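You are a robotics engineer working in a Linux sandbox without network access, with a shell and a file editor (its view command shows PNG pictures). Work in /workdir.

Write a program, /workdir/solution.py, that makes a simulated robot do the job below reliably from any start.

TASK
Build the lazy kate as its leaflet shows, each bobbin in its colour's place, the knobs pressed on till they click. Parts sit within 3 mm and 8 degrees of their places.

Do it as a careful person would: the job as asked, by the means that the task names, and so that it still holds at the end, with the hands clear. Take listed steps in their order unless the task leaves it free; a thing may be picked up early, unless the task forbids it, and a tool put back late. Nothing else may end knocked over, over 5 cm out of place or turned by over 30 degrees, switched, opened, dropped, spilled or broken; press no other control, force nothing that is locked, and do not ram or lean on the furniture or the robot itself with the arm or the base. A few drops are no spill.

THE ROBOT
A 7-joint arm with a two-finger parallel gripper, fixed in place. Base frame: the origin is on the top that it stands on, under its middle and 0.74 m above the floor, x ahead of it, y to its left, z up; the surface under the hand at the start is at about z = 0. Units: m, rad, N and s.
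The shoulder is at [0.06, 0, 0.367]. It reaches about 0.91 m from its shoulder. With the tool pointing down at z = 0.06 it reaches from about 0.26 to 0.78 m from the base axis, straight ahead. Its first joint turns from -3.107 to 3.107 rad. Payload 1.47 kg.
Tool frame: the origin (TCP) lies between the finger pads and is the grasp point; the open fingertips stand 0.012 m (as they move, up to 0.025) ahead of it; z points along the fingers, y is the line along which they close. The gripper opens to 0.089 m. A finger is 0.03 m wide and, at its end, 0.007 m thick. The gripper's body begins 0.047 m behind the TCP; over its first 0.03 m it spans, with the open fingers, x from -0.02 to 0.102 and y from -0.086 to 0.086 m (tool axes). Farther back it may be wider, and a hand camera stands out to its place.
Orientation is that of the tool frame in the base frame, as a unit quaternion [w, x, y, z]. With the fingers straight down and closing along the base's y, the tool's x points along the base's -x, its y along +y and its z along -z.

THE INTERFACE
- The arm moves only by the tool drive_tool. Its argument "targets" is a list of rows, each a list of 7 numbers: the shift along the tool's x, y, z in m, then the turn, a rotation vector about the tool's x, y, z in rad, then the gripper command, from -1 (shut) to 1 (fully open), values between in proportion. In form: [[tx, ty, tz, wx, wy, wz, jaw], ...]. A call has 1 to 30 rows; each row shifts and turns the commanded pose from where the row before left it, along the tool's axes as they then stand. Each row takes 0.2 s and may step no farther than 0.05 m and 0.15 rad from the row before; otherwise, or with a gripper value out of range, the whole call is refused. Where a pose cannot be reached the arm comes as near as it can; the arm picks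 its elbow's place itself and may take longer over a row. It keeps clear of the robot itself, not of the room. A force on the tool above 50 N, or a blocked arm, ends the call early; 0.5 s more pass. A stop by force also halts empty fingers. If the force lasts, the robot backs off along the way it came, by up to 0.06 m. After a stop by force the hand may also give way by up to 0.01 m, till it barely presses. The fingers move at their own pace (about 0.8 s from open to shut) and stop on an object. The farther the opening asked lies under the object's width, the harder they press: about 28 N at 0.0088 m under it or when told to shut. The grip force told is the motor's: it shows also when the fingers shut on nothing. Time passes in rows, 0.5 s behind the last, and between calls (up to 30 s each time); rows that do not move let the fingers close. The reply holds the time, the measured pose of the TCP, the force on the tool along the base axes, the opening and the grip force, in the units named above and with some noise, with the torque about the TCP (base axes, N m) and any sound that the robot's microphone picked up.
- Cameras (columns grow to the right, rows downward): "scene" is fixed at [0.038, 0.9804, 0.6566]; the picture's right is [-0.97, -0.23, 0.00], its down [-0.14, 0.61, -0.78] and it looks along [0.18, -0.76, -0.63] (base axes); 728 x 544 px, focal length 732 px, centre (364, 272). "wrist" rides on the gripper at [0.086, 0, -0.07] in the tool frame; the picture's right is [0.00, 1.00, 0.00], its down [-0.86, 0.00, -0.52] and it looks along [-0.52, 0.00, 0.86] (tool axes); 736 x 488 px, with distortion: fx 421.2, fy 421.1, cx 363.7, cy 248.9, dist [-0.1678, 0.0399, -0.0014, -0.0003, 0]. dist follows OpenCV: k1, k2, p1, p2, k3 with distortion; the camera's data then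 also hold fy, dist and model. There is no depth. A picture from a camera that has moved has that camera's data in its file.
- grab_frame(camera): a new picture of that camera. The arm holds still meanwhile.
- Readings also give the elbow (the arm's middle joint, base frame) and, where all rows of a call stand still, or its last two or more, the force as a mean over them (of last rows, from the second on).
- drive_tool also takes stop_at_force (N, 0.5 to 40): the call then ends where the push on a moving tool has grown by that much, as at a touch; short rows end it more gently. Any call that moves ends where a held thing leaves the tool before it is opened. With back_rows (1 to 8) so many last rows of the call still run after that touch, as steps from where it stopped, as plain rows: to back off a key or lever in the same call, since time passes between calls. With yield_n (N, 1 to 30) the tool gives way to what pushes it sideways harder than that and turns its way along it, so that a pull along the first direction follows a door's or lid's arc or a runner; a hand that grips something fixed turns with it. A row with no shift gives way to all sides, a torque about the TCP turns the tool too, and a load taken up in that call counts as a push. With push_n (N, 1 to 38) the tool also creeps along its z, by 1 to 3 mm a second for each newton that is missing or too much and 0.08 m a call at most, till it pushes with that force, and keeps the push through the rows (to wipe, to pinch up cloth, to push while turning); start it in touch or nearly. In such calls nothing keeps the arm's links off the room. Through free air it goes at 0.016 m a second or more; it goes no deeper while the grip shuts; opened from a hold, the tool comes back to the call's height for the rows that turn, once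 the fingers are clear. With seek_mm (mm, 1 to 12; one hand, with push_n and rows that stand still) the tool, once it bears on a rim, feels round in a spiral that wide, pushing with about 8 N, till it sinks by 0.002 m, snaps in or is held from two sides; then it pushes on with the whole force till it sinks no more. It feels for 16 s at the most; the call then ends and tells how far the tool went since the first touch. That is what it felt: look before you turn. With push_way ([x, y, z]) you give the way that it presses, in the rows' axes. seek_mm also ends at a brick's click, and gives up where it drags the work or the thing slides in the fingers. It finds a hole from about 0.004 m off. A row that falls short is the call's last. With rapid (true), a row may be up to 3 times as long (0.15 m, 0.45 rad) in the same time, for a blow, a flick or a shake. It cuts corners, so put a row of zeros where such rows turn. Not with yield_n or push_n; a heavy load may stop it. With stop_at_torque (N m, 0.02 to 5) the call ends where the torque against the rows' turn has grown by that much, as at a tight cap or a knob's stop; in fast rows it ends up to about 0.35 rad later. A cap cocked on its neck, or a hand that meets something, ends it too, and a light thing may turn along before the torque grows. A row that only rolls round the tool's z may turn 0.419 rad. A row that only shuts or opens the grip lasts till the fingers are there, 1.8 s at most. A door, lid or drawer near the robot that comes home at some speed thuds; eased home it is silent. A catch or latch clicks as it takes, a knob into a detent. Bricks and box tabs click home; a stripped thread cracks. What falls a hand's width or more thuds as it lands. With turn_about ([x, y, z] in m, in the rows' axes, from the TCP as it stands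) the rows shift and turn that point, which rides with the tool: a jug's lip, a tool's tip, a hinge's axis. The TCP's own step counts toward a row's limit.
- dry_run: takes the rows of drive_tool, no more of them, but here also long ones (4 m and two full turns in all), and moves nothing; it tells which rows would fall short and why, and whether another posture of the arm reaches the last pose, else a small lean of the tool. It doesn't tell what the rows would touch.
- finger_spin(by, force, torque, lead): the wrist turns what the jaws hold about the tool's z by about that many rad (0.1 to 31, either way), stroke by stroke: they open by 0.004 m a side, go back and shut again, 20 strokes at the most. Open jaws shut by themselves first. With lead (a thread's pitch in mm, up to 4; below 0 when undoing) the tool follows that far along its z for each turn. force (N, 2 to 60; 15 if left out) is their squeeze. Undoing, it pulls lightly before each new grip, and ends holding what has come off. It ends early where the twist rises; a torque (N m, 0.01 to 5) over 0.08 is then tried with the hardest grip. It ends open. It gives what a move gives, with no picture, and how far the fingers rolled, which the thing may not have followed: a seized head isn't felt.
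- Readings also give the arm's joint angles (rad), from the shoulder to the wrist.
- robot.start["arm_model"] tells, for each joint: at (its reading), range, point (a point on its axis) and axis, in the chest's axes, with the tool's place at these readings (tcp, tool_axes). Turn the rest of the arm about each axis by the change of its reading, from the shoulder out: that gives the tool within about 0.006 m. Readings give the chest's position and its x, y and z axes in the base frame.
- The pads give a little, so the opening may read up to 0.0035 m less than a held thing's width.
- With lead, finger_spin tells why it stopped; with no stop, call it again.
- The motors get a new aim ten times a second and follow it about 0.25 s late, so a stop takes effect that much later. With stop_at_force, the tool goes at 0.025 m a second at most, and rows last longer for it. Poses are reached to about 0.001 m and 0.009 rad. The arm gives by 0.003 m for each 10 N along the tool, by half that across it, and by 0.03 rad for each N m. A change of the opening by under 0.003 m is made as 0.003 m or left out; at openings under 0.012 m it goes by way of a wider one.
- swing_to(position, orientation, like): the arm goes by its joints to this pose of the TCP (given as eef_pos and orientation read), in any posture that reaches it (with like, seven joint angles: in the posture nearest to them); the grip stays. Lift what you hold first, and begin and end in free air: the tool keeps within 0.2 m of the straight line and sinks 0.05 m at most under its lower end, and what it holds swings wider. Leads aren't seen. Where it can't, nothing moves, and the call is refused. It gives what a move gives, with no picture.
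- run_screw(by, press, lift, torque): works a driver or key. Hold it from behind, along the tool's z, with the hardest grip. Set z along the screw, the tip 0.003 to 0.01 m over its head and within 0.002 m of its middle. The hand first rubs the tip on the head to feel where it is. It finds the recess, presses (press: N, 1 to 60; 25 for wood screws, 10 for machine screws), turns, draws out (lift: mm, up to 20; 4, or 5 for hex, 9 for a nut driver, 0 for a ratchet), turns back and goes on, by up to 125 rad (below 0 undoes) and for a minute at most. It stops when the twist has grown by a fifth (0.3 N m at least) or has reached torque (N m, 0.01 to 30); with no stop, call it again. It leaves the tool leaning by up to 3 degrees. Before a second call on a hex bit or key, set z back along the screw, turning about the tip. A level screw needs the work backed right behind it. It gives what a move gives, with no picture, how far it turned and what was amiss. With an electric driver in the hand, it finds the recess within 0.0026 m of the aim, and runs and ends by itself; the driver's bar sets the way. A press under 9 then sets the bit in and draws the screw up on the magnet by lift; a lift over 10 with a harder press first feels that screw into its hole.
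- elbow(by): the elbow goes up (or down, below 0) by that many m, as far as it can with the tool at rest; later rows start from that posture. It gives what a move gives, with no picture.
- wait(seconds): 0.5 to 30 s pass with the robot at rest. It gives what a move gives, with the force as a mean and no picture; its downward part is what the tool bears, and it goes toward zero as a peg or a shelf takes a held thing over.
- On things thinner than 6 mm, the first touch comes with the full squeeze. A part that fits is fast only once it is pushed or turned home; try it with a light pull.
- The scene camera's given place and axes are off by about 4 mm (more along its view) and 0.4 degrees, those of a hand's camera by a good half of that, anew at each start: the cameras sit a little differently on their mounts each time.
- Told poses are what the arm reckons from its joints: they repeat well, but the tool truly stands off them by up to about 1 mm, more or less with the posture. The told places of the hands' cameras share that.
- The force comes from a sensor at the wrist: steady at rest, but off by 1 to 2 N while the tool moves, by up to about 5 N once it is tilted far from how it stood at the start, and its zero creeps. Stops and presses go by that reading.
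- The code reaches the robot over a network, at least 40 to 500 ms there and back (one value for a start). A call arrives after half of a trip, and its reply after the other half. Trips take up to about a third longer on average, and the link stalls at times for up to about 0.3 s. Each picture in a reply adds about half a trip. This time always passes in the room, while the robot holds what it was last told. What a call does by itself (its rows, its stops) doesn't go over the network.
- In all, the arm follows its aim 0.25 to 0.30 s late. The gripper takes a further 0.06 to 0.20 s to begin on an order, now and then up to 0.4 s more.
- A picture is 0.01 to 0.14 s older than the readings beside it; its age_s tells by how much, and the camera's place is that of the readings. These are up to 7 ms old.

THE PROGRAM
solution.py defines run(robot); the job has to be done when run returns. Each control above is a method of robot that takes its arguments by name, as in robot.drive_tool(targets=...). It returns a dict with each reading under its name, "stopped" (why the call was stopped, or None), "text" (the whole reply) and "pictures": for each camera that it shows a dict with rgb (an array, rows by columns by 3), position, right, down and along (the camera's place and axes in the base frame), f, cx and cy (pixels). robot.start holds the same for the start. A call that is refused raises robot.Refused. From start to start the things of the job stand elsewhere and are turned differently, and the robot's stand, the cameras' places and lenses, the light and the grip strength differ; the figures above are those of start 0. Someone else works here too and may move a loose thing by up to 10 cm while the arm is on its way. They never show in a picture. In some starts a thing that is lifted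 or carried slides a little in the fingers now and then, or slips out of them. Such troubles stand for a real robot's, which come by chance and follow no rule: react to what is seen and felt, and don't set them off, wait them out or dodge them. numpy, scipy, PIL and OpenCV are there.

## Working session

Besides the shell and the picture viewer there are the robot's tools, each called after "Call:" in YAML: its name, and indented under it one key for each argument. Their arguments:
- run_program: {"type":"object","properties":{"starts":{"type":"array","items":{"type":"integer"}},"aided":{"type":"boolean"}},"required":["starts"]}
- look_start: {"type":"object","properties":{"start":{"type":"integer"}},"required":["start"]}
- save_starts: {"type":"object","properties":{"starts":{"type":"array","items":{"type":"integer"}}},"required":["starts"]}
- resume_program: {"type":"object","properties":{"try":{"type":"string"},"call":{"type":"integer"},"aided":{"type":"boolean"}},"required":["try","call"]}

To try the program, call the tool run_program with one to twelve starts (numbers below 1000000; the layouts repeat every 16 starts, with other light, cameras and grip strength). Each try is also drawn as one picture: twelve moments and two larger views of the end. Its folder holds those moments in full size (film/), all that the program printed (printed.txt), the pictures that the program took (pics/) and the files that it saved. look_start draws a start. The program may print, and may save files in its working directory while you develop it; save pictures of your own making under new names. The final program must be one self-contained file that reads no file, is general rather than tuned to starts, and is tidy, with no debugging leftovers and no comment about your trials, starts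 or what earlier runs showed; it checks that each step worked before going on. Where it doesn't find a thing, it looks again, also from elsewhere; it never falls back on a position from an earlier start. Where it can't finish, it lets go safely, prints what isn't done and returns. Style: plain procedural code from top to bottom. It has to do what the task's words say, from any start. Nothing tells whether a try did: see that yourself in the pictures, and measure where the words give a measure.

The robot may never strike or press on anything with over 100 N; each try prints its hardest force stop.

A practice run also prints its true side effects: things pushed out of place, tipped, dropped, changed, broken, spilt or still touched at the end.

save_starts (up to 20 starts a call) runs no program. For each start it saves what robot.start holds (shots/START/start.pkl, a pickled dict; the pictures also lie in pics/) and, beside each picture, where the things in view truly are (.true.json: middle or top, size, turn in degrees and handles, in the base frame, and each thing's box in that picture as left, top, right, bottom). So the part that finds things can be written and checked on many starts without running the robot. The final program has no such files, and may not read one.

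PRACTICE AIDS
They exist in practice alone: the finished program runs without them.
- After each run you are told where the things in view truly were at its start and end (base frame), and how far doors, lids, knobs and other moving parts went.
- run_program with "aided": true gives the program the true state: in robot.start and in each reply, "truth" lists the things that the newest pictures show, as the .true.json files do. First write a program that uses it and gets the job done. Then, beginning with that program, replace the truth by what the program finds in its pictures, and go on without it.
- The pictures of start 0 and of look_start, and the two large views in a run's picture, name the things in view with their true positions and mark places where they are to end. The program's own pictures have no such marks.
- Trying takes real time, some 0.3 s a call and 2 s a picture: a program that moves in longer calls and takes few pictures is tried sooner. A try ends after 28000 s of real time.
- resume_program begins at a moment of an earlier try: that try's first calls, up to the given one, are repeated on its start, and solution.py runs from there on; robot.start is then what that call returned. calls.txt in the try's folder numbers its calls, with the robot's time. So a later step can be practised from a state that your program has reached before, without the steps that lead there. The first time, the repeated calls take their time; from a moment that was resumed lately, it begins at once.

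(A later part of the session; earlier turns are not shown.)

```bash
cd /workdir; cat src/g_job.py; cat src/a_model.py
```

```text
# ---------------------------------------------------------------- the job

STEPS = [(kind, place) for kind in ("rod", "disc", "bobbin", "knob") for place in range(3)] + [("guide", 0)]
PLACE_NAMES = ("left", "middle", "right")
UP_AND_DOWN, SEAT_PLAY = np.outer(np.arange(-3, 16), Z) / 1000, (0.0005, 0.0005, 0.003, 0, 0, 0)
SEATED = 0.0022      # the most that a part may be seen to stand above its seat


def begin(robot):
    arm.robot, arm.held, arm.jaw, arm.clicked, arm.mishaps = robot, None, 1.0, False, 0
    arm.camera_places, arm.middles = [], []
    world.things, world.barred, world.last_seen = [], [], {}
    world.surveyed, world.built, world.done = False, {}, set()
    note(robot.start)
    arm.aim = arm.pose
    arm.model = {name: np.array(values) for name, values in robot.start["arm_model"].items()}
    arm.model.update(tool=arm.pose, point=arm.model["point"] + robot.start["chest position"])


def survey():
    """Find the base, the leaflet, the trays and the parts."""
    drive([shifted(arm.aim, Z * max(0.44 - arm.aim[2, 3], 0))])
    world.things, arm.mount = [], np.zeros(6)
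    find_base()
    world.colours = read_leaflet()
    for side in (-1, 1):
        tray, shots = find_tray(side)
        find_holders(tray, shots)
        for kind in ("bobbin", "disc", "knob"):
            find_parts(kind, shots, tray["pose"][:3, 3])
    for tray in all_of("tray"):
        if is_missing("rod") or is_missing("guide"):
            find_holders(tray, look_round(carry(tray["pose"], Z * 0.04), MIDDLING, (-100, -35, 35, 100), 10, 0.22))
    calibrate()
    world.surveyed = True


def loose(kind):
    return [part for part in all_of(kind) if not any(part is other for other in [arm.held, *world.built.values()])]


def verify(part, shots):
    """Measure a loose part anew, or strike it out if it is gone."""
    pose = sight(part, shots)
    if pose is None:
        forget(part)
    else:
        part["pose"] = pose


def review(step):
    """After a mishap: get the hand clear, give up a grip that has failed twice, and look what has moved."""
    rise_clear()
    arm.mishaps += 1
    if arm.jaw == -1 and arm.opening > 0.003 and (not arm.held or arm.mishaps > 1):
        unload()
    for part in loose(step[0]):
        if "dropped" in part and norm((part["dropped"] - seat_of(step))[:2, 3]) < 0.006:
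            part["pose"], world.built[step] = seat_of(step), part
    shots = [shot for support in [world.base] + all_of("tray") for shot in follow(support)]
    for kind in PARTS:
        for part in loose(kind):
            verify(part, [shot for shot in shots if norm((shot["told"] - part["pose"])[:2, 3]) < 0.4])


def choose(step):
    """The part for a step: of the bobbins the one of the place's colour, of the others the one most in the open."""
    kind, place = step
    for wanted in PARTS:
        hunt(wanted)
    if kind == "bobbin":
        hues = [hue_of(colour) for colour in world.colours[place:]]
        return min(permutations(loose(kind)),
                   key=lambda order: sum(norm(hue_of(part["colour"]) - hue) for part, hue in zip(order, hues)))[0]
    return min(loose(kind), key=lambda part: plan_direct(part, part["pose"], step)[0])


def plan_direct(part, start, step):
    """The plan for bringing a part to its place in one grip. Only a rod, which cannot stand, goes there from lying."""
    goals = [(0, seat_of(step))] if start[2, 2] > 0.7 or part["kind"] == "rod" else []
    return plan_grip(part, start, goals, SHORT[part["kind"]])


def plan_staging(part, step):
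    """The plan for bringing a part to a free spot from where it can go on: standing if may be, or else lying."""
    upright = free_spots(part, 0)
    plan, lying = plan_grip(part, part["pose"], upright), free_spots(part, 90)
    while plan[1] is None and lying:
        plan = plan_grip(part, part["pose"], lying)
        spot = plan[3]
        if spot is None:
            break
        if plan_direct(part, spot, step)[1] is None and plan_grip(part, spot, upright)[1] is None:
            plan, lying = NO_PLAN, [entry for entry in lying if entry[1] is not spot]
    return plan


def fetch(step):
    """Take the part for a step. One that lies badly for it is first stood up, laid anew or drawn into the open."""
    for _ in range(6):
        part = choose(step)
        _, hold, gap, _ = plan_direct(part, part["pose"], step)
        log("plan", hold is not None)
        if hold is not None:
            return take(part, hold, gap)
        _, hold, gap, spot = plan_staging(part, step)
        log("stage", hold is not None)
        if hold is None:
            draw_out(part)
        else:
            take(part, hold, gap)
            set_down(spot)
        verify(part, [snap()])
    raise Trouble(f"no grip on a {step[0]} was found")


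def height_in_place(step, shots):
    """How far above its seat the step's part is seen to stand."""
    part = world.built[step]
    pose = sight(part, shots, UP_AND_DOWN, SEAT_PLAY)
    if pose is None:
        del world.built[step]
        world.done.discard(step)
        forget(part)
        raise Trouble(f"a {step[0]} is not in its place")
    return pose[2, 3] - part["pose"][2, 3]


def do_step(step):
    """Put a part in its place, see that it is there, and press it home if it needs that."""
    kind = step[0]
    if step not in world.built:
        if not arm.held:
            fetch(step)
        arm.clicked = False
        put(step)
    height = height_in_place(step, [snap()])
    if kind == "knob" and not arm.clicked:
        press(world.built[step], (20, 30, 40))
        if not arm.clicked:
            raise Trouble("a knob did not click")
    elif kind != "knob" and height > SEATED:
        if kind in HOLDERS:
            press(world.built[step], (12,))
        if height_in_place(step, []) > SEATED:
            raise Trouble(f"a {kind} did not go all the way down")
    world.done.add(step)


def inspect():
    """Look at the finished kate from two sides."""
    shots = look_round(carry(world.base["pose"], Z * 0.08), MIDDLING, (-50, 50), -15, 0.25)
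    for step in STEPS:
        if step[0] in ("bobbin", "knob", "guide"):
            height_in_place(step, shots)


def run(robot):
    begin(robot)
    step, troubles = STEPS[0], []
    while not troubles or troubles.count(troubles[-1]) < 4 and len(troubles) < 20:
        try:
            if world.surveyed:
                review(step)
            else:
                survey()
            for step in STEPS:
                if step not in world.done:
                    log("STEP", step)
                    do_step(step)
            inspect()
            break
        except Trouble as trouble:
            print(f"Trouble: {trouble}.")
            log("TROUBLE", trouble)
            troubles.append((step, str(trouble)))
    with suppress(Trouble):
        if arm.held:
            rise_clear()
            unload()
    with suppress(Trouble):
        rise_clear()
    undone = [kind if kind == "guide" else f"{PLACE_NAMES[place]} {kind}"
              for kind, place in STEPS if (kind, place) not in world.done]
    print(f"Not done: {', '.join(undone)}." if undone else "The lazy kate is built.")
"""Build the lazy kate: rods, brake discs, bobbins, knobs and yarn guide, in the leaflet's order.

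Every thing is a dict with a kind and a pose (a 4 x 4 frame in the robot's base frame). A kind is a
list of drums and blocks, which serve both to find the thing by its outline in the hand camera's
pictures and to keep the hand clear of it. Units are m, rad and N.
"""
from contextlib import suppress
from functools import lru_cache
from itertools import combinations, permutations, product
from types import SimpleNamespace

import cv2
import numpy as np
from numpy.linalg import inv, norm
from scipy.optimize import least_squares
from scipy.spatial.transform import Rotation

DEG = np.pi / 180
X, Y, Z = np.eye(3)

arm = SimpleNamespace()      # the robot, its last reading and what it was last told
world = SimpleNamespace()    # what is known about the things on the table


class Trouble(Exception):
    """A step that cannot be done."""


def first(entry):
    return entry[0]


# ---------------------------------------------------------------- frames

def turn(vector):
    return cv2.Rodrigues(np.asarray(vector, float))[0]


def turn_vector(axes):
    return Rotation.from_matrix(axes).as_rotvec()


def frame(origin=(0, 0, 0), axes=np.eye(3)):
    pose = np.eye(4)
    pose[:3, :3], pose[:3, 3] = axes, origin
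    return pose


def standing(x, y, z, yaw=0.0):
    return frame([x, y, z], turn(Z * yaw))


def shifted(pose, shift):
    return frame(pose[:3, 3] + shift, pose[:3, :3])


def swivelled(pose, point, vector):
    return frame(point, turn(vector)) @ shifted(pose, -point)


def carry(pose, points):
    return np.asarray(points, float) @ pose[:3, :3].T + pose[:3, 3]


def yaw_of(pose):
    return np.arctan2(pose[1, 0], pose[0, 0])


def wrapped(angle):
    return (angle + np.pi) % (2 * np.pi) - np.pi


# ---------------------------------------------------------------- shapes

def drum(radius, low, high, x=0.0, y=0.0, edges="top foot sides"):
    return dict(pose=frame([x, y, (low + high) / 2]), half=np.array([radius, radius, (high - low) / 2]),
                round=True, edges=edges, rounding=0)


def block(xs, ys, zs, edges="top foot sides", rounding=0.0):
    spans = np.sort([xs, ys, zs], axis=1)
    return dict(pose=frame(spans.mean(1)), half=(spans[:, 1] - spans[:, 0]) / 2, round=False, edges=edges,
                rounding=rounding)


def both(half, middle=0.0):
    return middle - half, middle + half


def posed(solids, pose):
    return [dict(solid, pose=pose @ solid["pose"]) for solid in solids]


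BASE_TOP = 0.034
HOLES = [(-0.095, 0.018), (0.0, 0.018), (0.095, 0.018)]     # left to right, seen from the socket's side
SOCKET = (0.0, -0.043)
TRAY_FLOOR, TRAY_RIM = 0.006, 0.016
TRAY_HALF = (0.115, 0.13)
SHEET_HALF, SHEET_LENGTH = 0.21, 0.297
SHEET = frame([0, 0, 0.006], turn(X * 60 * DEG))             # the leaflet's face, from its lower edge

TRAY = [block(both(TRAY_HALF[0]), both(TRAY_HALF[1]), both(0, TRAY_RIM), "top"),
        block(both(0.110), both(0.125), both(0, TRAY_RIM), "top"),
        block(both(0.110), both(0.125), both(0, TRAY_FLOOR), "")]
TRAY += [block((side * 0.110, side * 0.115), both(0.13), (0, TRAY_RIM), "") for side in (-1, 1)]
TRAY += [block(both(0.115), (side * 0.125, side * 0.13), (0, TRAY_RIM), "") for side in (-1, 1)]

SHAPES = {
    "base": [block(both(0.15), both(0.065), (0, BASE_TOP), "top"),
             block(both(0.0085, SOCKET[0]), both(0.0085, SOCKET[1]), both(0, BASE_TOP), "top")]
            + [drum(0.0044, BASE_TOP, BASE_TOP, x, y, "top") for x, y in HOLES],
    "rod": [drum(0.004, 0, 0.022, edges="foot sides"), drum(0.009, 0.022, 0.03),
            drum(0.004, 0.03, 0.1415, edges="sides"), drum(0.003, 0.1415, 0.153, edges="sides"),
            drum(0.0022, 0.153, 0.154, edges="top")],
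    "disc": [drum(0.022, 0, 0.008), drum(0.0045, 0, 0.008, edges="top foot")],
    "bobbin": [drum(0.029, 0, 0.007), drum(0.029, 0.093, 0.1), drum(0.0245, 0.007, 0.093, edges="top foot"),
               drum(0.0265, 0.022, 0.078, edges=""), drum(0.0047, 0, 0.1, edges="top foot")],
    "knob": [drum(0.012, 0, 0.0185, edges="foot sides"), drum(0.01, 0.0185, 0.0235, edges="top"),
             drum(0.003, 0, 0, edges="top")],
    "guide": [block(both(0.008), both(0.008), (0, 0.096), rounding=0.002),
              dict(drum(0.0105, -0.0001, 0.0001, edges="wire"), pose=frame([0, 0, 0.107], turn(X * np.pi / 2)))],
    "tray": TRAY,
    "rack": [block(both(0.09), both(0.016), (0, 0.026))],
    "holder": [block(both(0.018), both(0.018), (0, 0.024))],
    "leaflet": [dict(block(both(SHEET_HALF), both(SHEET_LENGTH / 2), both(0.001), "top"),
                     pose=SHEET @ frame([0, SHEET_LENGTH / 2, -0.001])),
                block(both(SHEET_HALF), (0, 0.195), (0, 0.004), ""),
                block(both(0.06), (0.1, 0.195), (0, 0.17), "")],
}
LEAFLET_BOBBINS = [(0.0276, 0.082), (0.0545, 0.081), (0.0768, 0.074)]     # on its face, in the finished kate
PARTS = {"bobbin": 3, "disc": 3, "knob": 3, "rod": 3, "guide": 1}
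HOLDERS = {"rod": "rack", "guide": "holder"}
SLOTS = {"rack": [frame([x, 0, 0.004]) for x in (-0.07, 0, 0.07)], "holder": [frame([0, 0, 0.004])]}
SHAPES.update({"filled " + holder: sum((posed(SHAPES[kind], slot) for slot in SLOTS[holder]), SHAPES[holder])
               for kind, holder in HOLDERS.items()})
SEAT_HEIGHT = {"rod": 0.012, "disc": 0.042, "bobbin": 0.05, "knob": 0.154, "guide": 0.014}
HEIGHT = {"rod": 0.154, "disc": 0.008, "bobbin": 0.1, "knob": 0.025, "guide": 0.116}
SUPPORTS = {"tray": (TRAY_HALF, TRAY_FLOOR), "base": ((0.15, 0.065), BASE_TOP)}
WIRE = 0.0015         # the radius of the wire that the guide's ring is bent from
WIDTH = {"rod": 0.008, "disc": 0.044, "bobbin": 0.058, "knob": 0.024, "guide": 0.016}

# The robot's own stand, with a margin: its plate and pedestal, the arm's column and the post behind it.
SHOULDER, SHOULDER_HEIGHT, POST = np.array([0.06, 0.0]), 0.367, np.array([-0.1, 0.167])
PLATE = [block((-0.153, 0.138), (-0.133, 0.22), (0.063, 0.105)), drum(0.105, 0, 0.07)]
COLUMNS = [drum(0.068, 0.1, 0.43, *SHOULDER), drum(0.04, 0.1, 1.0, *POST)]

FULL_OPENING = 0.089
CAMERA_PLACE = np.array([0.086, 0.0, -0.07])
CAMERA_LOOK = np.array([-0.518, 0.0, 0.855])
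HAND_BODY = [block((-0.022, 0.026), both(0.052), (-0.065, -0.046)), block(both(0.029), both(0.053), (-0.1, -0.065)),
             block(both(0.037), both(0.053), (-0.15, -0.1)), block((-0.058, -0.03), both(0.02), (-0.12, -0.08)),
             drum(0.046, -0.28, -0.15),
             dict(block(both(0.014), both(0.014), both(0.014)), pose=frame([0.0932, 0, -0.082], turn(Y * -31 * DEG))),
             dict(block(both(0.028), both(0.005), both(0.005)), pose=frame([0.06, 0, -0.105], turn(Y * -31 * DEG)))]


def fingertip(opening):
    """How far the fingertips stand ahead of the TCP: they swing on 55 mm links."""
    return np.sqrt(0.055 ** 2 - (opening / 2 - 0.009) ** 2) - 0.0299


def fingers(opening):
    tip, solids = fingertip(opening), []
    for half_x, inner, outer, back, front in [(0.015, 0, 0.007, 0.039, 0), (0.008, 0, 0.014, 0.045, 0.01),
                                              (0.015, 0.003, 0.02, 0.054, 0.039), (0.01, 0.01, 0.036, 0.07, 0.05),
                                              (0.007, 0.02, 0.055 - 0.15 * opening, 0.105, 0.06)]:
        for side in (-1, 1):
            solids.append(block(both(half_x), (side * (opening / 2 + inner), side * (opening / 2 + outer)),
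                                (tip - back, tip - front)))
    return solids


def solids_of(things):
    return [solid for thing in things for solid in posed(SHAPES[thing["kind"]], thing["pose"])
            if solid["half"].min() > 0]


def add_thing(kind, pose):
    world.things.append(dict(kind=kind, pose=pose))
    return world.things[-1]


def all_of(kind):
    return [thing for thing in world.things if thing["kind"] == kind]


def is_missing(kind):
    return len(all_of(kind)) < PARTS[kind]


def forget(thing):
    """Strike out a thing that is not where it was believed to be, keeping the place to search from."""
    world.things = [other for other in world.things if other is not thing]
    world.last_seen[thing["kind"]] = thing.get("dropped", thing["pose"])[:3, 3]


def surroundings(*without):
    """The solids of all that is known to stand on the table, but for the given things."""
    return PLATE + solids_of(thing for thing in world.things if not any(thing is other for other in without))


def ground(points):
    """The height of what a small thing would rest on at these places: the table, a tray or the base."""
    heights = np.zeros(len(points))
    for thing in world.things:
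        if thing["kind"] in SUPPORTS:
            half, height = SUPPORTS[thing["kind"]]
            heights[np.all(np.abs(carry(inv(thing["pose"]), points)[:, :2]) < half, axis=1)] = height
    return heights


def skin(solids, spacing=0.007):
    """Points that cover the solids' surfaces."""
    points = []
    for solid in solids:
        half = solid["half"]
        grid = np.stack(np.meshgrid(*[np.linspace(-1, 1, int(2 * h / spacing) + 2) for h in half]), -1).reshape(-1, 3)
        grid = grid[np.abs(grid).max(1) == 1]
        if solid["round"]:
            grid[:, :2] *= (np.abs(grid[:, :2]).max(1) / np.maximum(norm(grid[:, :2], axis=1), 1e-9))[:, None]
        points.append(carry(solid["pose"], grid * half))
    return np.vstack(points)


def distances(points, solid):
    """Signed distances of points from a solid."""
    local = np.abs((points - solid["pose"][:3, 3]) @ solid["pose"][:3, :3])
    if solid["round"]:
        local[:, 0], local[:, 1] = np.hypot(local[:, 0], local[:, 1]), 0
    beyond = local - solid["half"]
    return norm(np.maximum(beyond, 0), axis=1) + np.minimum(beyond.max(1), 0)


def clearance(points, solids, enough=0.04):
    """The least distance between the points and the solids, up to enough."""
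    poses = np.array([solid["pose"] for solid in solids])
    middles = poses[:, :3, 3]
    extents = np.einsum("nij,nj->ni", np.abs(poses[:, :3, :3]), [solid["half"] for solid in solids]) + max(enough, 0)
    least = enough
    for i in np.flatnonzero(np.all((middles + extents > points.min(0)) & (middles - extents < points.max(0)), axis=1)):
        near = points[np.all(np.abs(points - middles[i]) < extents[i], axis=1)]
        least = distances(near, solids[i]).min(initial=least)
    return least


def hidden(points, eye, solids):
    """Which points the solids hide from the eye."""
    covered = np.zeros(len(points), bool)
    for solid in solids:
        half, back = solid["half"] - 0.0002 - 0.3 * solid["rounding"], inv(solid["pose"])
        if half.min() <= 0:
            continue
        start = carry(back, points)
        way = carry(back, eye) - start + 1e-12
        ends = np.array([(-half - start) / way, (half - start) / way])
        enter, leave = ends.min(0).max(1), ends.max(0).min(1)
        if solid["round"]:
            a, b = (way[:, :2] ** 2).sum(1), (way[:, :2] * start[:, :2]).sum(1)
            root = np.sqrt(np.maximum(b * b - a * ((start[:, :2] ** 2).sum(1) - half[0] ** 2), 0))
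            enter, leave = np.maximum(enter, (-b - root) / a), np.minimum(leave, (root - b) / a)
        covered |= (enter < leave) & (leave > 0) & (enter < 1)
    return covered


def rounded_off(points, way, viewpoint, radius):
    """Where points on a block's edge are seen if that is rounded: on its contour, or else on its crest."""
    crest, across = np.sign(points[0]) * (way == 0) / np.sqrt(2), np.cross(way, viewpoint - points[0])
    across *= np.sign(across @ crest) / norm(across)
    return points + radius * ((across if across @ crest > np.sqrt(0.5) else crest) - np.sqrt(2) * crest)


def edge_points(solid, eye):
    """Points on a solid's edges and contours as seen from the eye, and the edges' directions there."""
    (hx, hy, hz), lines, points, ways = solid["half"], [], [np.zeros((0, 3))], [np.zeros((0, 3))]
    levels = [z for name, z in (("top", hz), ("foot", -hz)) if name in solid["edges"]]
    x, y, _ = viewpoint = carry(inv(solid["pose"]), eye)
    if solid["round"]:
        angles = np.linspace(0, 2 * np.pi, int(np.clip(hx * 3000, 12, 48)), endpoint=False)
        outward = np.column_stack([np.cos(angles), np.sin(angles), 0 * angles])
        for z in levels:
            points.append(outward * hx + Z * z)
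            ways.append(np.cross(Z, outward))
        if solid["edges"] == "wire":
            across = np.cross(np.cross(Z, outward), viewpoint) * np.sign(viewpoint[2])
            points.append(outward * (hx - WIRE) + WIRE * across / norm(across, axis=1)[:, None])
            ways.append(np.cross(Z, outward))
        spread = np.arccos(min(1, hx / max(np.hypot(x, y), 1e-9)))
        corners = [hx * np.array([np.cos(a), np.sin(a), 0]) for a in np.arctan2(y, x) + np.array([-spread, spread])]
    else:
        corners = [np.array([sx * hx, sy * hy, 0]) for sx, sy in ((1, 1), (-1, 1), (-1, -1), (1, -1))]
        lines = [(corners[i - 1] + Z * z, corners[i] + Z * z) for z in levels for i in range(4)]
    if "sides" in solid["edges"]:
        lines += [(corner - Z * hz, corner + Z * hz) for corner in corners]
    for start, end in lines:
        count, way = int(np.clip(norm(end - start) / 0.0025, 1, 24)), (end - start) / norm(end - start)
        line = start + (np.arange(count)[:, None] + 1) / (count + 1) * (end - start)
        points.append(rounded_off(line, way, viewpoint, solid["rounding"]) if solid["rounding"] else line)
        ways.append(np.tile(way, (count, 1)))
    return carry(solid["pose"], np.vstack(points)), np.vstack(ways) @ solid["pose"][:3, :3].T
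```

```bash
cd /workdir; cat src/b_motion.py; cat src/e_plan.py
```

```text
# ---------------------------------------------------------------- the arm

WRIST_BACK, WRIST_ASIDE = 0.247, 0.076       # where the wrist's middle lies, from the TCP and the tool's axis
UPPER_ARM, FOREARM, FOREARM_RADIUS = 0.298, 0.351, 0.085
HIGH = 0.32                                  # a tool this high clears all that stands on the table


def hand_axes(heading, tilt=0.0):
    """Fingers down, the camera looking along the heading; tilt swings the fingers towards the heading."""
    return turn(Z * heading) @ turn(-Y * tilt) @ np.diag([-1.0, 1.0, -1.0])


def azimuth_of(point):
    return np.arctan2(point[1] - SHOULDER[1], point[0] - SHOULDER[0])


def to_polar(pose):
    """Azimuth, radius, height, twist and lean of the tool. At twist 0 the camera is on the far side."""
    azimuth = azimuth_of(pose[:3, 3])
    _, _, z, w = Rotation.from_matrix(hand_axes(azimuth + np.pi).T @ pose[:3, :3]).as_quat()
    twist = wrapped(2 * np.arctan2(z, w))
    lean_x, lean_y, _ = turn_vector((hand_axes(azimuth + np.pi) @ turn(Z * twist)).T @ pose[:3, :3])
    return np.array([azimuth, norm(pose[:2, 3] - SHOULDER), pose[2, 3], twist, lean_x, lean_y])


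def from_polar(polar):
    azimuth, radius, height, twist, lean_x, lean_y = polar
    origin = [*(SHOULDER + radius * np.array([np.cos(azimuth), np.sin(azimuth)])), height]
    return frame(origin, hand_axes(azimuth + np.pi) @ turn(Z * twist) @ turn([lean_x, lean_y, 0]))


def arm_line(pose):
    """Where the wrist's middle and the elbow are with the tool in this pose and the elbow up."""
    shoulder = np.r_[SHOULDER, SHOULDER_HEIGHT]
    wrist = carry(pose, -Z * WRIST_BACK) - shoulder
    aside = wrist - pose[:3, 2] * (wrist @ pose[:3, 2])
    wrist -= WRIST_ASIDE * aside / norm(aside)
    span, outward = norm(wrist), wrist * [1, 1, 0] / norm(wrist[:2])
    bend = np.arccos(np.clip((UPPER_ARM ** 2 + span ** 2 - FOREARM ** 2) / (2 * UPPER_ARM * span), -1, 1))
    slope = np.arccos(wrist[2] / span) - bend
    return shoulder + wrist, shoulder + UPPER_ARM * (outward * np.sin(slope) + Z * np.cos(slope))


def reach_for(pose):
    """With the tool in this pose: how far the wrist is from the shoulder, and the elbow from the post."""
    wrist, elbow = arm_line(pose)
    return norm(wrist - [*SHOULDER, SHOULDER_HEIGHT]), norm(elbow[:2] - POST)


def is_forearm_free(pose, solids):
    return clearance(np.linspace(*arm_line(pose), 12), solids, FOREARM_RADIUS) >= FOREARM_RADIUS


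def strain(pose):
    """How near the arm is to being folded, stretched, wound up or at the post in this pose; infinite beyond that."""
    (span, room), twist = reach_for(pose), to_polar(pose)[3]
    shortest, longest, most_twist = (0.132, 0.637, 157) if arm.held else (0.134, 0.635, 155)
    if not shortest < span < longest or abs(twist) > most_twist * DEG:
        return np.inf
    sideways = pose[:3, 2] @ turn(Z * azimuth_of(pose[:3, 3])) @ Y
    return norm([max(0.16 - span, span - 0.6, 0) / 0.016, max(0.14 - room, 0) / 0.025, twist / 1.8,
                 sideways / (3 * span - 0.2)]) ** 2


def tool_at(joints):
    """The tool's pose at these joint angles."""
    pose = arm.model["tool"]
    for axis, point, change in reversed(list(zip(arm.model["axis"], arm.model["point"], joints - arm.model["at"]))):
        axes = turn(axis * change)
        pose = frame(point - axes @ point, axes) @ pose
    return pose


def posture_for(pose):
    """The joint angles for a pose, with upper arm and forearm rolled as little as may be; None if there are none."""
    def misfit(joints):
        error = inv(pose) @ tool_at(joints)
        return np.r_[error[:3, 3], 0.3 * turn_vector(error[:3, :3]), 0.002 * joints[[2, 4]]]

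    azimuth, _, _, twist, _, _ = to_polar(pose)
    low, high = arm.model["range"].T
    guess = np.clip([azimuth, -0.2, 0, 2.3, 0, 1, twist], low, high)
    found = least_squares(misfit, guess, bounds=(low, high), max_nfev=40)
    return found.x if norm(found.fun[:6]) < 0.001 else None


def note(reading):
    """Take over what a call has told."""
    w, x, y, z = reading["orientation"]
    arm.pose = frame(reading["eef_pos"], Rotation.from_quat([x, y, z, w]).as_matrix())
    arm.opening, arm.joints = reading["gripper_width"], np.array(reading["joint angles"])
    arm.reading = reading
    arm.clicked |= any(word in str(reading.get("heard")) for word in ("snap", "click"))


def rows_along(path, pace):
    """Rows of drive_tool that lead from the commanded pose through the poses, pace being the longest step."""
    rows, poses, start = [], [], arm.aim
    for goal in path:
        shift, spin = goal[:3, 3] - start[:3, 3], turn_vector(start[:3, :3].T @ goal[:3, :3])
        count = int(max(norm(shift) / pace, norm(spin) / 0.12) + 0.999) or 1
        for _ in range(count):
            rows.append([*map(float, start[:3, :3].T @ shift / count), *map(float, spin / count), arm.jaw])
            start = frame(start[:3, 3] + shift / count, start[:3, :3] @ turn(spin / count))
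            poses.append(start)
    return rows, poses


def drive(path, pace=0.04, rest=0, touch=None, **options):
    """Move through the poses and stand still for rest rows. Tells whether it got there without so hard a touch."""
    options = dict(options, stop_at_force=touch) if touch else options
    rows, poses = rows_along(list(path) + list(path[-1:]) * rest, pace)
    for done in range(0, len(rows), 30):
        start = arm.aim
        try:
            note(arm.robot.drive_tool(targets=rows[done:done + 30], **options))
        except arm.robot.Refused:
            raise Trouble("the robot refused a move") from None
        arm.aim = poses[done:done + 30][-1]
        stopped, lagging = arm.reading["stopped"], norm(arm.pose[:3, 3] - arm.aim[:3, 3]) > 0.003
        short = lagging and "out of reach" in arm.reading["text"]
        if stopped or short:
            way = arm.aim[:3, 3] - start[:3, 3]
            way /= max(norm(way), 1e-9)
            arm.aim = shifted(start, way * (way @ (arm.pose[:3, 3] - start[:3, 3])))
        take_up_slack(0.003 if stopped else 0.0015)
        check_grip()
        if short or (stopped and not touch):
            world.barred.append(path[-1])
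            raise Trouble("the arm did not get to where it was sent")
        if touch and (stopped or lagging):
            return False
    return True


def check_grip():
    """Notice when the part has left the fingers."""
    if arm.held and (arm.opening < WIDTH[arm.held["kind"]] * 0.75 - 0.003 or "left the tool" in arm.reading["text"]):
        part, arm.held = arm.held, None
        part["dropped"] = arm.pose @ arm.hold
        raise Trouble(f"a {part['kind']} slipped out of the fingers")


def take_up_slack(slack):
    """Where the tool rests far from the pose that is believed to be commanded, believe the tool."""
    if norm(arm.pose[:3, 3] - arm.aim[:3, 3]) > slack:
        arm.aim = frame(arm.pose[:3, 3], arm.aim[:3, :3])
    if norm(turn_vector(arm.pose[:3, :3].T @ arm.aim[:3, :3])) > 0.015:
        arm.aim = frame(arm.aim[:3, 3], arm.pose[:3, :3])


def order_jaws(opening):
    """Let the fingers go to this opening with the next move."""
    arm.jaw = float(np.clip(2 * opening / FULL_OPENING - 1, -1, 1))


def set_jaws(opening):
    order_jaws(opening)
    drive([arm.aim], rest=2)


def settle(goal, point=np.zeros(3)):
    """Go straight to a nearby pose, and make up for what a point that rides with the tool then stands off."""
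    drive([goal], 0.01, rest=1)
    error = carry(goal, point) - carry(arm.pose, point)
    log("  settle", error * 1000, (goal - arm.pose)[:3, 3] * 1000)
    if 0.0003 < norm(error[:2]) and norm(error) < 0.004:
        drive([shifted(arm.aim, error)], rest=1)
        log("  settled", (carry(goal, point) - carry(arm.pose, point)) * 1000)


@lru_cache(maxsize=32)
def hand_skin(opening):
    return np.vstack([skin(fingers(opening)), skin(HAND_BODY, 0.009)])


@lru_cache(maxsize=32)
def pads_skin(width, gap):
    """Points on the fingertips while they close over the gap."""
    return np.vstack([skin(fingers(opening)[:2], 0.004) for opening in (width, width + gap)])


def load_skin(opening):
    """Points on the hand and on what it holds, in the tool's frame."""
    load = [skin(posed(SHAPES[arm.held["kind"]], arm.hold))] if arm.held else []
    return np.vstack([hand_skin(opening)] + load)


def is_free(pose, points, solids, margin):
    there = carry(pose, points)
    return (there[:, 2].min() > TRAY_FLOOR + margin and clearance(there, solids, margin) >= margin
            and is_forearm_free(pose, solids))


def route(goal, points, solids):
    """Stations of the lowest arch round the robot's column on which the hand's points pass clear of the solids."""
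    start, end = to_polar(arm.aim), to_polar(goal)
    way = np.abs(end - start)
    count = int(max(np.hypot(way[0] * max(start[1], end[1]), way[1]) / 0.025, way[3:].max() / 0.11)) + 1
    stations = start + np.linspace(0, 1, count + 1)[:, None] * (end - start)
    for last_pass in (False, False, True):
        for station in stations:
            while station[2] < 0.45 and not is_free(from_polar(station), points, solids, 0.022):
                station[2] += 0.01
        heights = stations[:, 2].copy()
        for i, j in combinations(range(count + 1), 2):
            stations[i:j + 1, 2] = np.maximum(stations[i:j + 1, 2], np.linspace(heights[i], heights[j], j - i + 1))
        for station in stations[1:-1] if not last_pass else ():
            while np.less(reach_for(from_polar(station)), (0.155, 0.12)).any() and station[1] < 0.5:
                station[1] += 0.005
            while reach_for(from_polar(station))[0] > 0.62 and station[1] > 0.3:
                station[1] -= 0.005
    return [from_polar(station) for station in stations]


def is_swing_free(joints, points, solids):
    """Whether the hand stays high, or else clear and near the straight line, while all joints go to these angles."""
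    steps = int(np.abs(joints - arm.joints).max() / 0.05) + 3
    poses = [tool_at(angles) for angles in np.linspace(arm.joints, joints, steps)]
    places = np.array([pose[:3, 3] for pose in poses])
    lower_end = places[[0, -1], 2].min()
    return lower_end > HIGH + 0.1 or (norm(places - np.linspace(places[0], places[-1], steps), axis=1).max() < 0.15
                                      and places[:, 2].min() > lower_end - 0.035
                                      and all(is_free(pose, points, solids, 0.012) for pose in poses[1:-1]))


def swing(goal, points, solids):
    """Go by the joints to a pose in free air, if the way is free and the robot will. Tells whether it went."""
    joints = posture_for(goal)
    if joints is None or not is_swing_free(joints, points, solids):
        return False
    x, y, z, w = Rotation.from_matrix(goal[:3, :3]).as_quat().tolist()
    try:
        note(arm.robot.swing_to(position=goal[:3, 3].tolist(), orientation=[w, x, y, z], like=joints.tolist()))
    except arm.robot.Refused:
        log("refused", joints, arm.joints)
        return False
    arm.aim = goal
    take_up_slack(0.0015)
    check_grip()
    if arm.reading["stopped"]:
        raise Trouble("the arm was stopped on its way")
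    return True


def travel(goal):
    """Go to a pose in free air, feeling the way down if it is tight. Long legs are swung, which keeps the elbow up."""
    opening = arm.opening if arm.held else (arm.jaw + 1) / 2 * FULL_OPENING
    points, solids = load_skin(max(arm.opening, opening)), surroundings(arm.held)
    stations, last = route(goal, points, solids), posture_for(goal)
    if stations[0][2, 3] > arm.aim[2, 3] + 0.005 or abs(opening - arm.opening) > 0.01:
        drive(stations[:1], rest=1)
    stations = stations[1:]
    while stations and last is not None and np.abs(last - arm.joints)[:6].max() > 0.45:
        count = len(stations)
        while count and not swing(stations[count - 1], points, solids):
            count = count * 2 // 3
        if not count:
            drive(stations[:3])
        stations = stations[count or 3:]
    if is_free(goal, points, solids, 0.012):
        if stations or norm(arm.aim - goal) > 0.001:
            drive(stations + [goal], 0.03, rest=1)
    else:
        drive(stations)
        if not drive([goal], 0.005, rest=1, touch=8):
            raise Trouble("the hand met something on its way")


def rise_clear():
    """Bring the hand high above the table. Where the arm cannot go straight up, it edges towards its middle reach."""
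    for _ in range(6):
        azimuth, radius = to_polar(arm.aim)[:2]
        with suppress(Trouble):
            drive([shifted(arm.aim, Z * np.clip(HIGH - arm.aim[2, 3], 0, 0.05))], 0.01)
            return travel(from_polar([azimuth, 0.4, 0.38, 0, 0, 0]))
        with suppress(Trouble):
            drive([shifted(arm.aim, turn(Z * azimuth) @ X * np.clip(0.4 - radius, -0.012, 0.012))], 0.004)
    raise Trouble("the hand could not be brought clear")


# ---------------------------------------------------------------- choosing a grip

# Grips, the best first: the height on the part's axis that the pads take, how far behind the fingertips that lies,
# and the hand's turn about the part. Across the guide's ring the pads have to stay below it.
GRIPS = {"rod": [(0.12, 0.02, 0), (0.09, 0.003, 0), (0.067, 0.004, 0), (0.05, 0.004, 0), (0.135, 0.004, 0),
                 (0.005, 0.005, 0)],
         "disc": [(0.007, 0.0055, 0), (0.007, 0.003, 0)],
         "bobbin": [(0.09, 0.018, 0), (0.06, 0.014, 0)],
         "knob": [(0.018, 0.015, 0), (0.018, 0.01, 0), (0.018, 0.005, 0), (0.012, 0.001, 0), (0.007, 0.001, 0)],
         "guide": [(0.079, 0.018, 90), (0.08, 0.016, 0), (0.09, 0.008, 0), (0.07, 0.005, 90), (0.07, 0.005, 0)]}
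TILTS = [0] + [side * tilt for tilt in (5, 10, 15, 20, 30, 38, 45, 52, 60, 90, 120, 128, 135, 142, 150)
               for side in (-1, 1)]
ASIDES = (0, -0.006, 0.006, -0.011, 0.011)       # how far from the pads' middle the part may sit
# Ways to touch a thing with the shut fingers: their tilt, and how far from their ends' middle it is touched.
TOUCHES = [(0, 0), (0, -0.011), (0, 0.011)]
TOUCHES += [(side * tilt, side * 0.014) for tilt in (8, 16, 30, 45) for side in (-1, 1)]
# How far short of its seat a part may be let go, to slide the rest: the palm cannot follow a disc down its rod.
SHORT = {"rod": (0,), "disc": (0.066,), "bobbin": (0,), "knob": (0,), "guide": (0, 0.006, 0.012)}
RELEASE_GAP = 0.004
NO_PLAN = (np.inf, None, None, None)


def hold_for(kind, height, depth, spin, tilt, aside):
    """The part's pose in the tool's frame for a grip."""
    axes = hand_axes(spin * DEG, tilt * DEG)
    return inv(frame(Z * height - axes @ [aside, 0, fingertip(WIDTH[kind]) - depth], axes))


def spins_of(kind):
    """The turns about its own axis that make no difference to a part."""
    return [standing(0, 0, 0, angle * DEG) for angle in range(0, 360, 180 if kind == "guide" else 15)]


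def reach_cost(tool):
    """How awkward it is for the arm to bring the tool straight down to this pose and up again."""
    if tool[2, 2] > -0.48 or any(norm(tool - barred) < 0.05 for barred in world.barred):
        return np.inf
    return max(strain(tool), strain(shifted(tool, Z * 0.06)))


def crowding(part, pose, hold, gap, solids):
    """How tight it is for the hand, opened by the gap, to come straight down to a part in this pose.

    A grip is chosen with room to spare, so that it still serves if the part sits a little otherwise in the fingers.
    """
    tool, width, held = pose @ inv(hold), WIDTH[part["kind"]], part is arm.held
    closing, points = carry(tool, pads_skin(width, gap)), carry(tool, hand_skin(width + 2 * gap))
    low = np.vstack([closing, points[points[:, 2] < max(BASE_TOP, points[:, 2].min()) + 0.001]])
    if (low[:, 2] - ground(low)).min() < (0 if held else 0.0008) or not is_forearm_free(tool, solids):
        return np.inf
    own, room = solids_of([dict(part, pose=pose)]), 2 * clearance(closing, solids, 0.0055)
    for rise in (0, 0.015, 0.04, 0.08):
        room = clearance(points + Z * rise, solids + COLUMNS, room)
        room = room if held else min(room, 6 * clearance(points + Z * rise, own, 0.002))
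        if room < (0 if held else 0.002):
            return np.inf
    return ((0.011 - room) / 0.0045) ** 2


def cheapest(part, options, limit=np.inf):
    """Of options (extra cost, the part's pose, hold, gap) the best under the limit, with its whole cost in front."""
    best, around = NO_PLAN, (surroundings(part), surroundings(part, world.base))
    ranked = [(extra + reach_cost(pose @ inv(hold)), pose, hold, gap) for extra, pose, hold, gap in options]
    for cost, pose, hold, gap in sorted(ranked, key=first):
        if cost < min(best[0], limit):
            over_base = ground((pose @ inv(hold))[None, :3, 3])[0] == BASE_TOP
            cost += crowding(part, pose, hold, gap, around[int(over_base)])
            best = min(best, (cost, pose, hold, gap), key=first)
    return best


def plan_placing(part, hold, seat, shorts=(0,), limit=np.inf):
    """The best way to bring a part, held so, to a seat: the cost, and the part's pose where it is let go."""
    return cheapest(part, [(rank / 2, shifted(seat @ spin, Z * short), hold, RELEASE_GAP)
                           for spin, (rank, short) in product(spins_of(part["kind"]), enumerate(shorts))], limit)[:2]


def plan_grip(part, start, goals, shorts=(0,)):
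    """The best way to take a part from the start pose to one of the goals, each given with a cost of its own.

    Gives the whole cost, the hold, the fingers' gap and the goal.
    """
    kind, best = part["kind"], NO_PLAN
    options = [(rank / 2 + abs(tilt) / 8 + abs(aside) * 120, (*grip, tilt, aside))
               for (rank, grip), tilt, aside in product(enumerate(GRIPS[kind]), TILTS, ASIDES)]
    for cost, grip in sorted(options):
        if goals and cost + goals[0][0] + 0.3 < best[0]:
            hold = hold_for(kind, *grip)
            takings = [(cost + extra, start, hold @ spin, gap)
                       for spin, (gap, extra) in product(spins_of(kind), ((0.009, 0), (0.004, 0.6)))]
            taking, _, taken, gap = cheapest(part, takings, best[0] - goals[0][0])
            for extra, goal in goals:
                if taking + extra < best[0]:
                    placing = plan_placing(part, hold, goal, shorts, best[0] - taking - extra)[0]
                    best = min(best, (taking + extra + placing, taken, gap, goal), key=first)
    return best


def open_places(part):
    """Places on the trays and on the table between the known things, the most open and the handiest first."""
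    solids, grid = surroundings(part), level_grid(0.7, 0.025)
    amid = np.vstack([skin(solids_of(all_of("tray") + all_of("leaflet")), 0.3)[:, :2], SHOULDER])
    amid = cv2.convexHull(amid.astype(np.float32))
    places = [place for place in grid + np.outer(ground(grid), Z) if place[2] < BASE_TOP
              and 0.25 < norm(place[:2] - SHOULDER) < 0.6 and cv2.pointPolygonTest(amid, tuple(place[:2]), True) > 0.03]
    places.sort(key=lambda place: abs(norm(place[:2] - SHOULDER) - 0.42) / 25
                - clearance(place[None] + Z * 0.1, solids, 0.1))
    kept = []
    for place in places:
        if (len(kept) < 10 and all(norm(place - other) > 0.06 for other in kept)
                and clearance(place[None], solids) > 0.025):
            kept.append(place)
    return kept


def free_spots(part, pitch):
    """Poses, with their costs, in which a part can rest in the open with its axis so many degrees from upright."""
    kind, solids, spots = part["kind"], surroundings(part), []
    for (rank, place), rest, yaw in product(enumerate(open_places(part)), RESTS[kind], (180, -125, 125, 0)):
        spot = standing(*place, azimuth_of(place) + yaw * DEG) @ resting_poses(kind, rest, 1)[0]
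        points = skin(posed(SHAPES[kind], spot))
        wanted = abs(rest[1] - pitch) < 5 and (pitch or yaw == 180 or kind == "guide")
        if wanted and np.ptp(ground(points)) == 0 and clearance(points + Z * 0.008, solids) > 0.007:
            spots.append((rank / 4, spot))
    return spots


def plan_touch(part, way=np.zeros(3)):
    """The cost and the tool's pose for setting the shut fingertips on a part's top and going this way from there."""
    points, middle = skin(solids_of([part]), 0.003), middle_of(part)[:2]
    top = np.r_[middle, points[norm(points[:, :2] - middle, axis=1) < 0.008, 2].max()]
    solids, best = surroundings(part), (np.inf, None)
    for (tilt, aside), heading in product(TOUCHES, range(0, 360, 15)):
        axes = hand_axes(heading * DEG, tilt * DEG)
        tool = frame(top - axes @ [aside, 0, fingertip(0)], axes)
        cost = reach_cost(tool) + abs(tilt) / 8 + abs(aside) * 100
        if cost < best[0] and is_forearm_free(tool, solids):
            hand = carry(tool, hand_skin(0))
            room = min(clearance(hand + shift, solids + COLUMNS, 0.01) for shift in (Z * 0.001, Z * 0.02, way))
            if room > 0.001 and hand[:, 2].min() > top[2] - 0.002:
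                best = min(best, (cost + (0.01 - room) * 800, tool), key=first)
    return best


def plan_drag(part):
    """The cost, the tool's pose and the way for sliding a part away from what is round it and towards the open."""
    points, solids, places = skin(solids_of([part]), 0.004) + Z * 0.001, surroundings(part), open_places(part)
    ways = [turn(Z * angle * DEG) @ X * 0.03 for angle in range(0, 360, 15)]
    ways.sort(key=lambda way: norm(places - middle_of(part) - way, axis=1).min() / 3
              - sum(clearance(points + way * share, solids, 0.02) for share in (0.2, 0.6, 1)))
    plans = [(*plan_touch(part, way), way) for way in ways[:8]]
    return min(((cost + rank, tool, way) for rank, (cost, tool, way) in enumerate(plans)), key=first)
```

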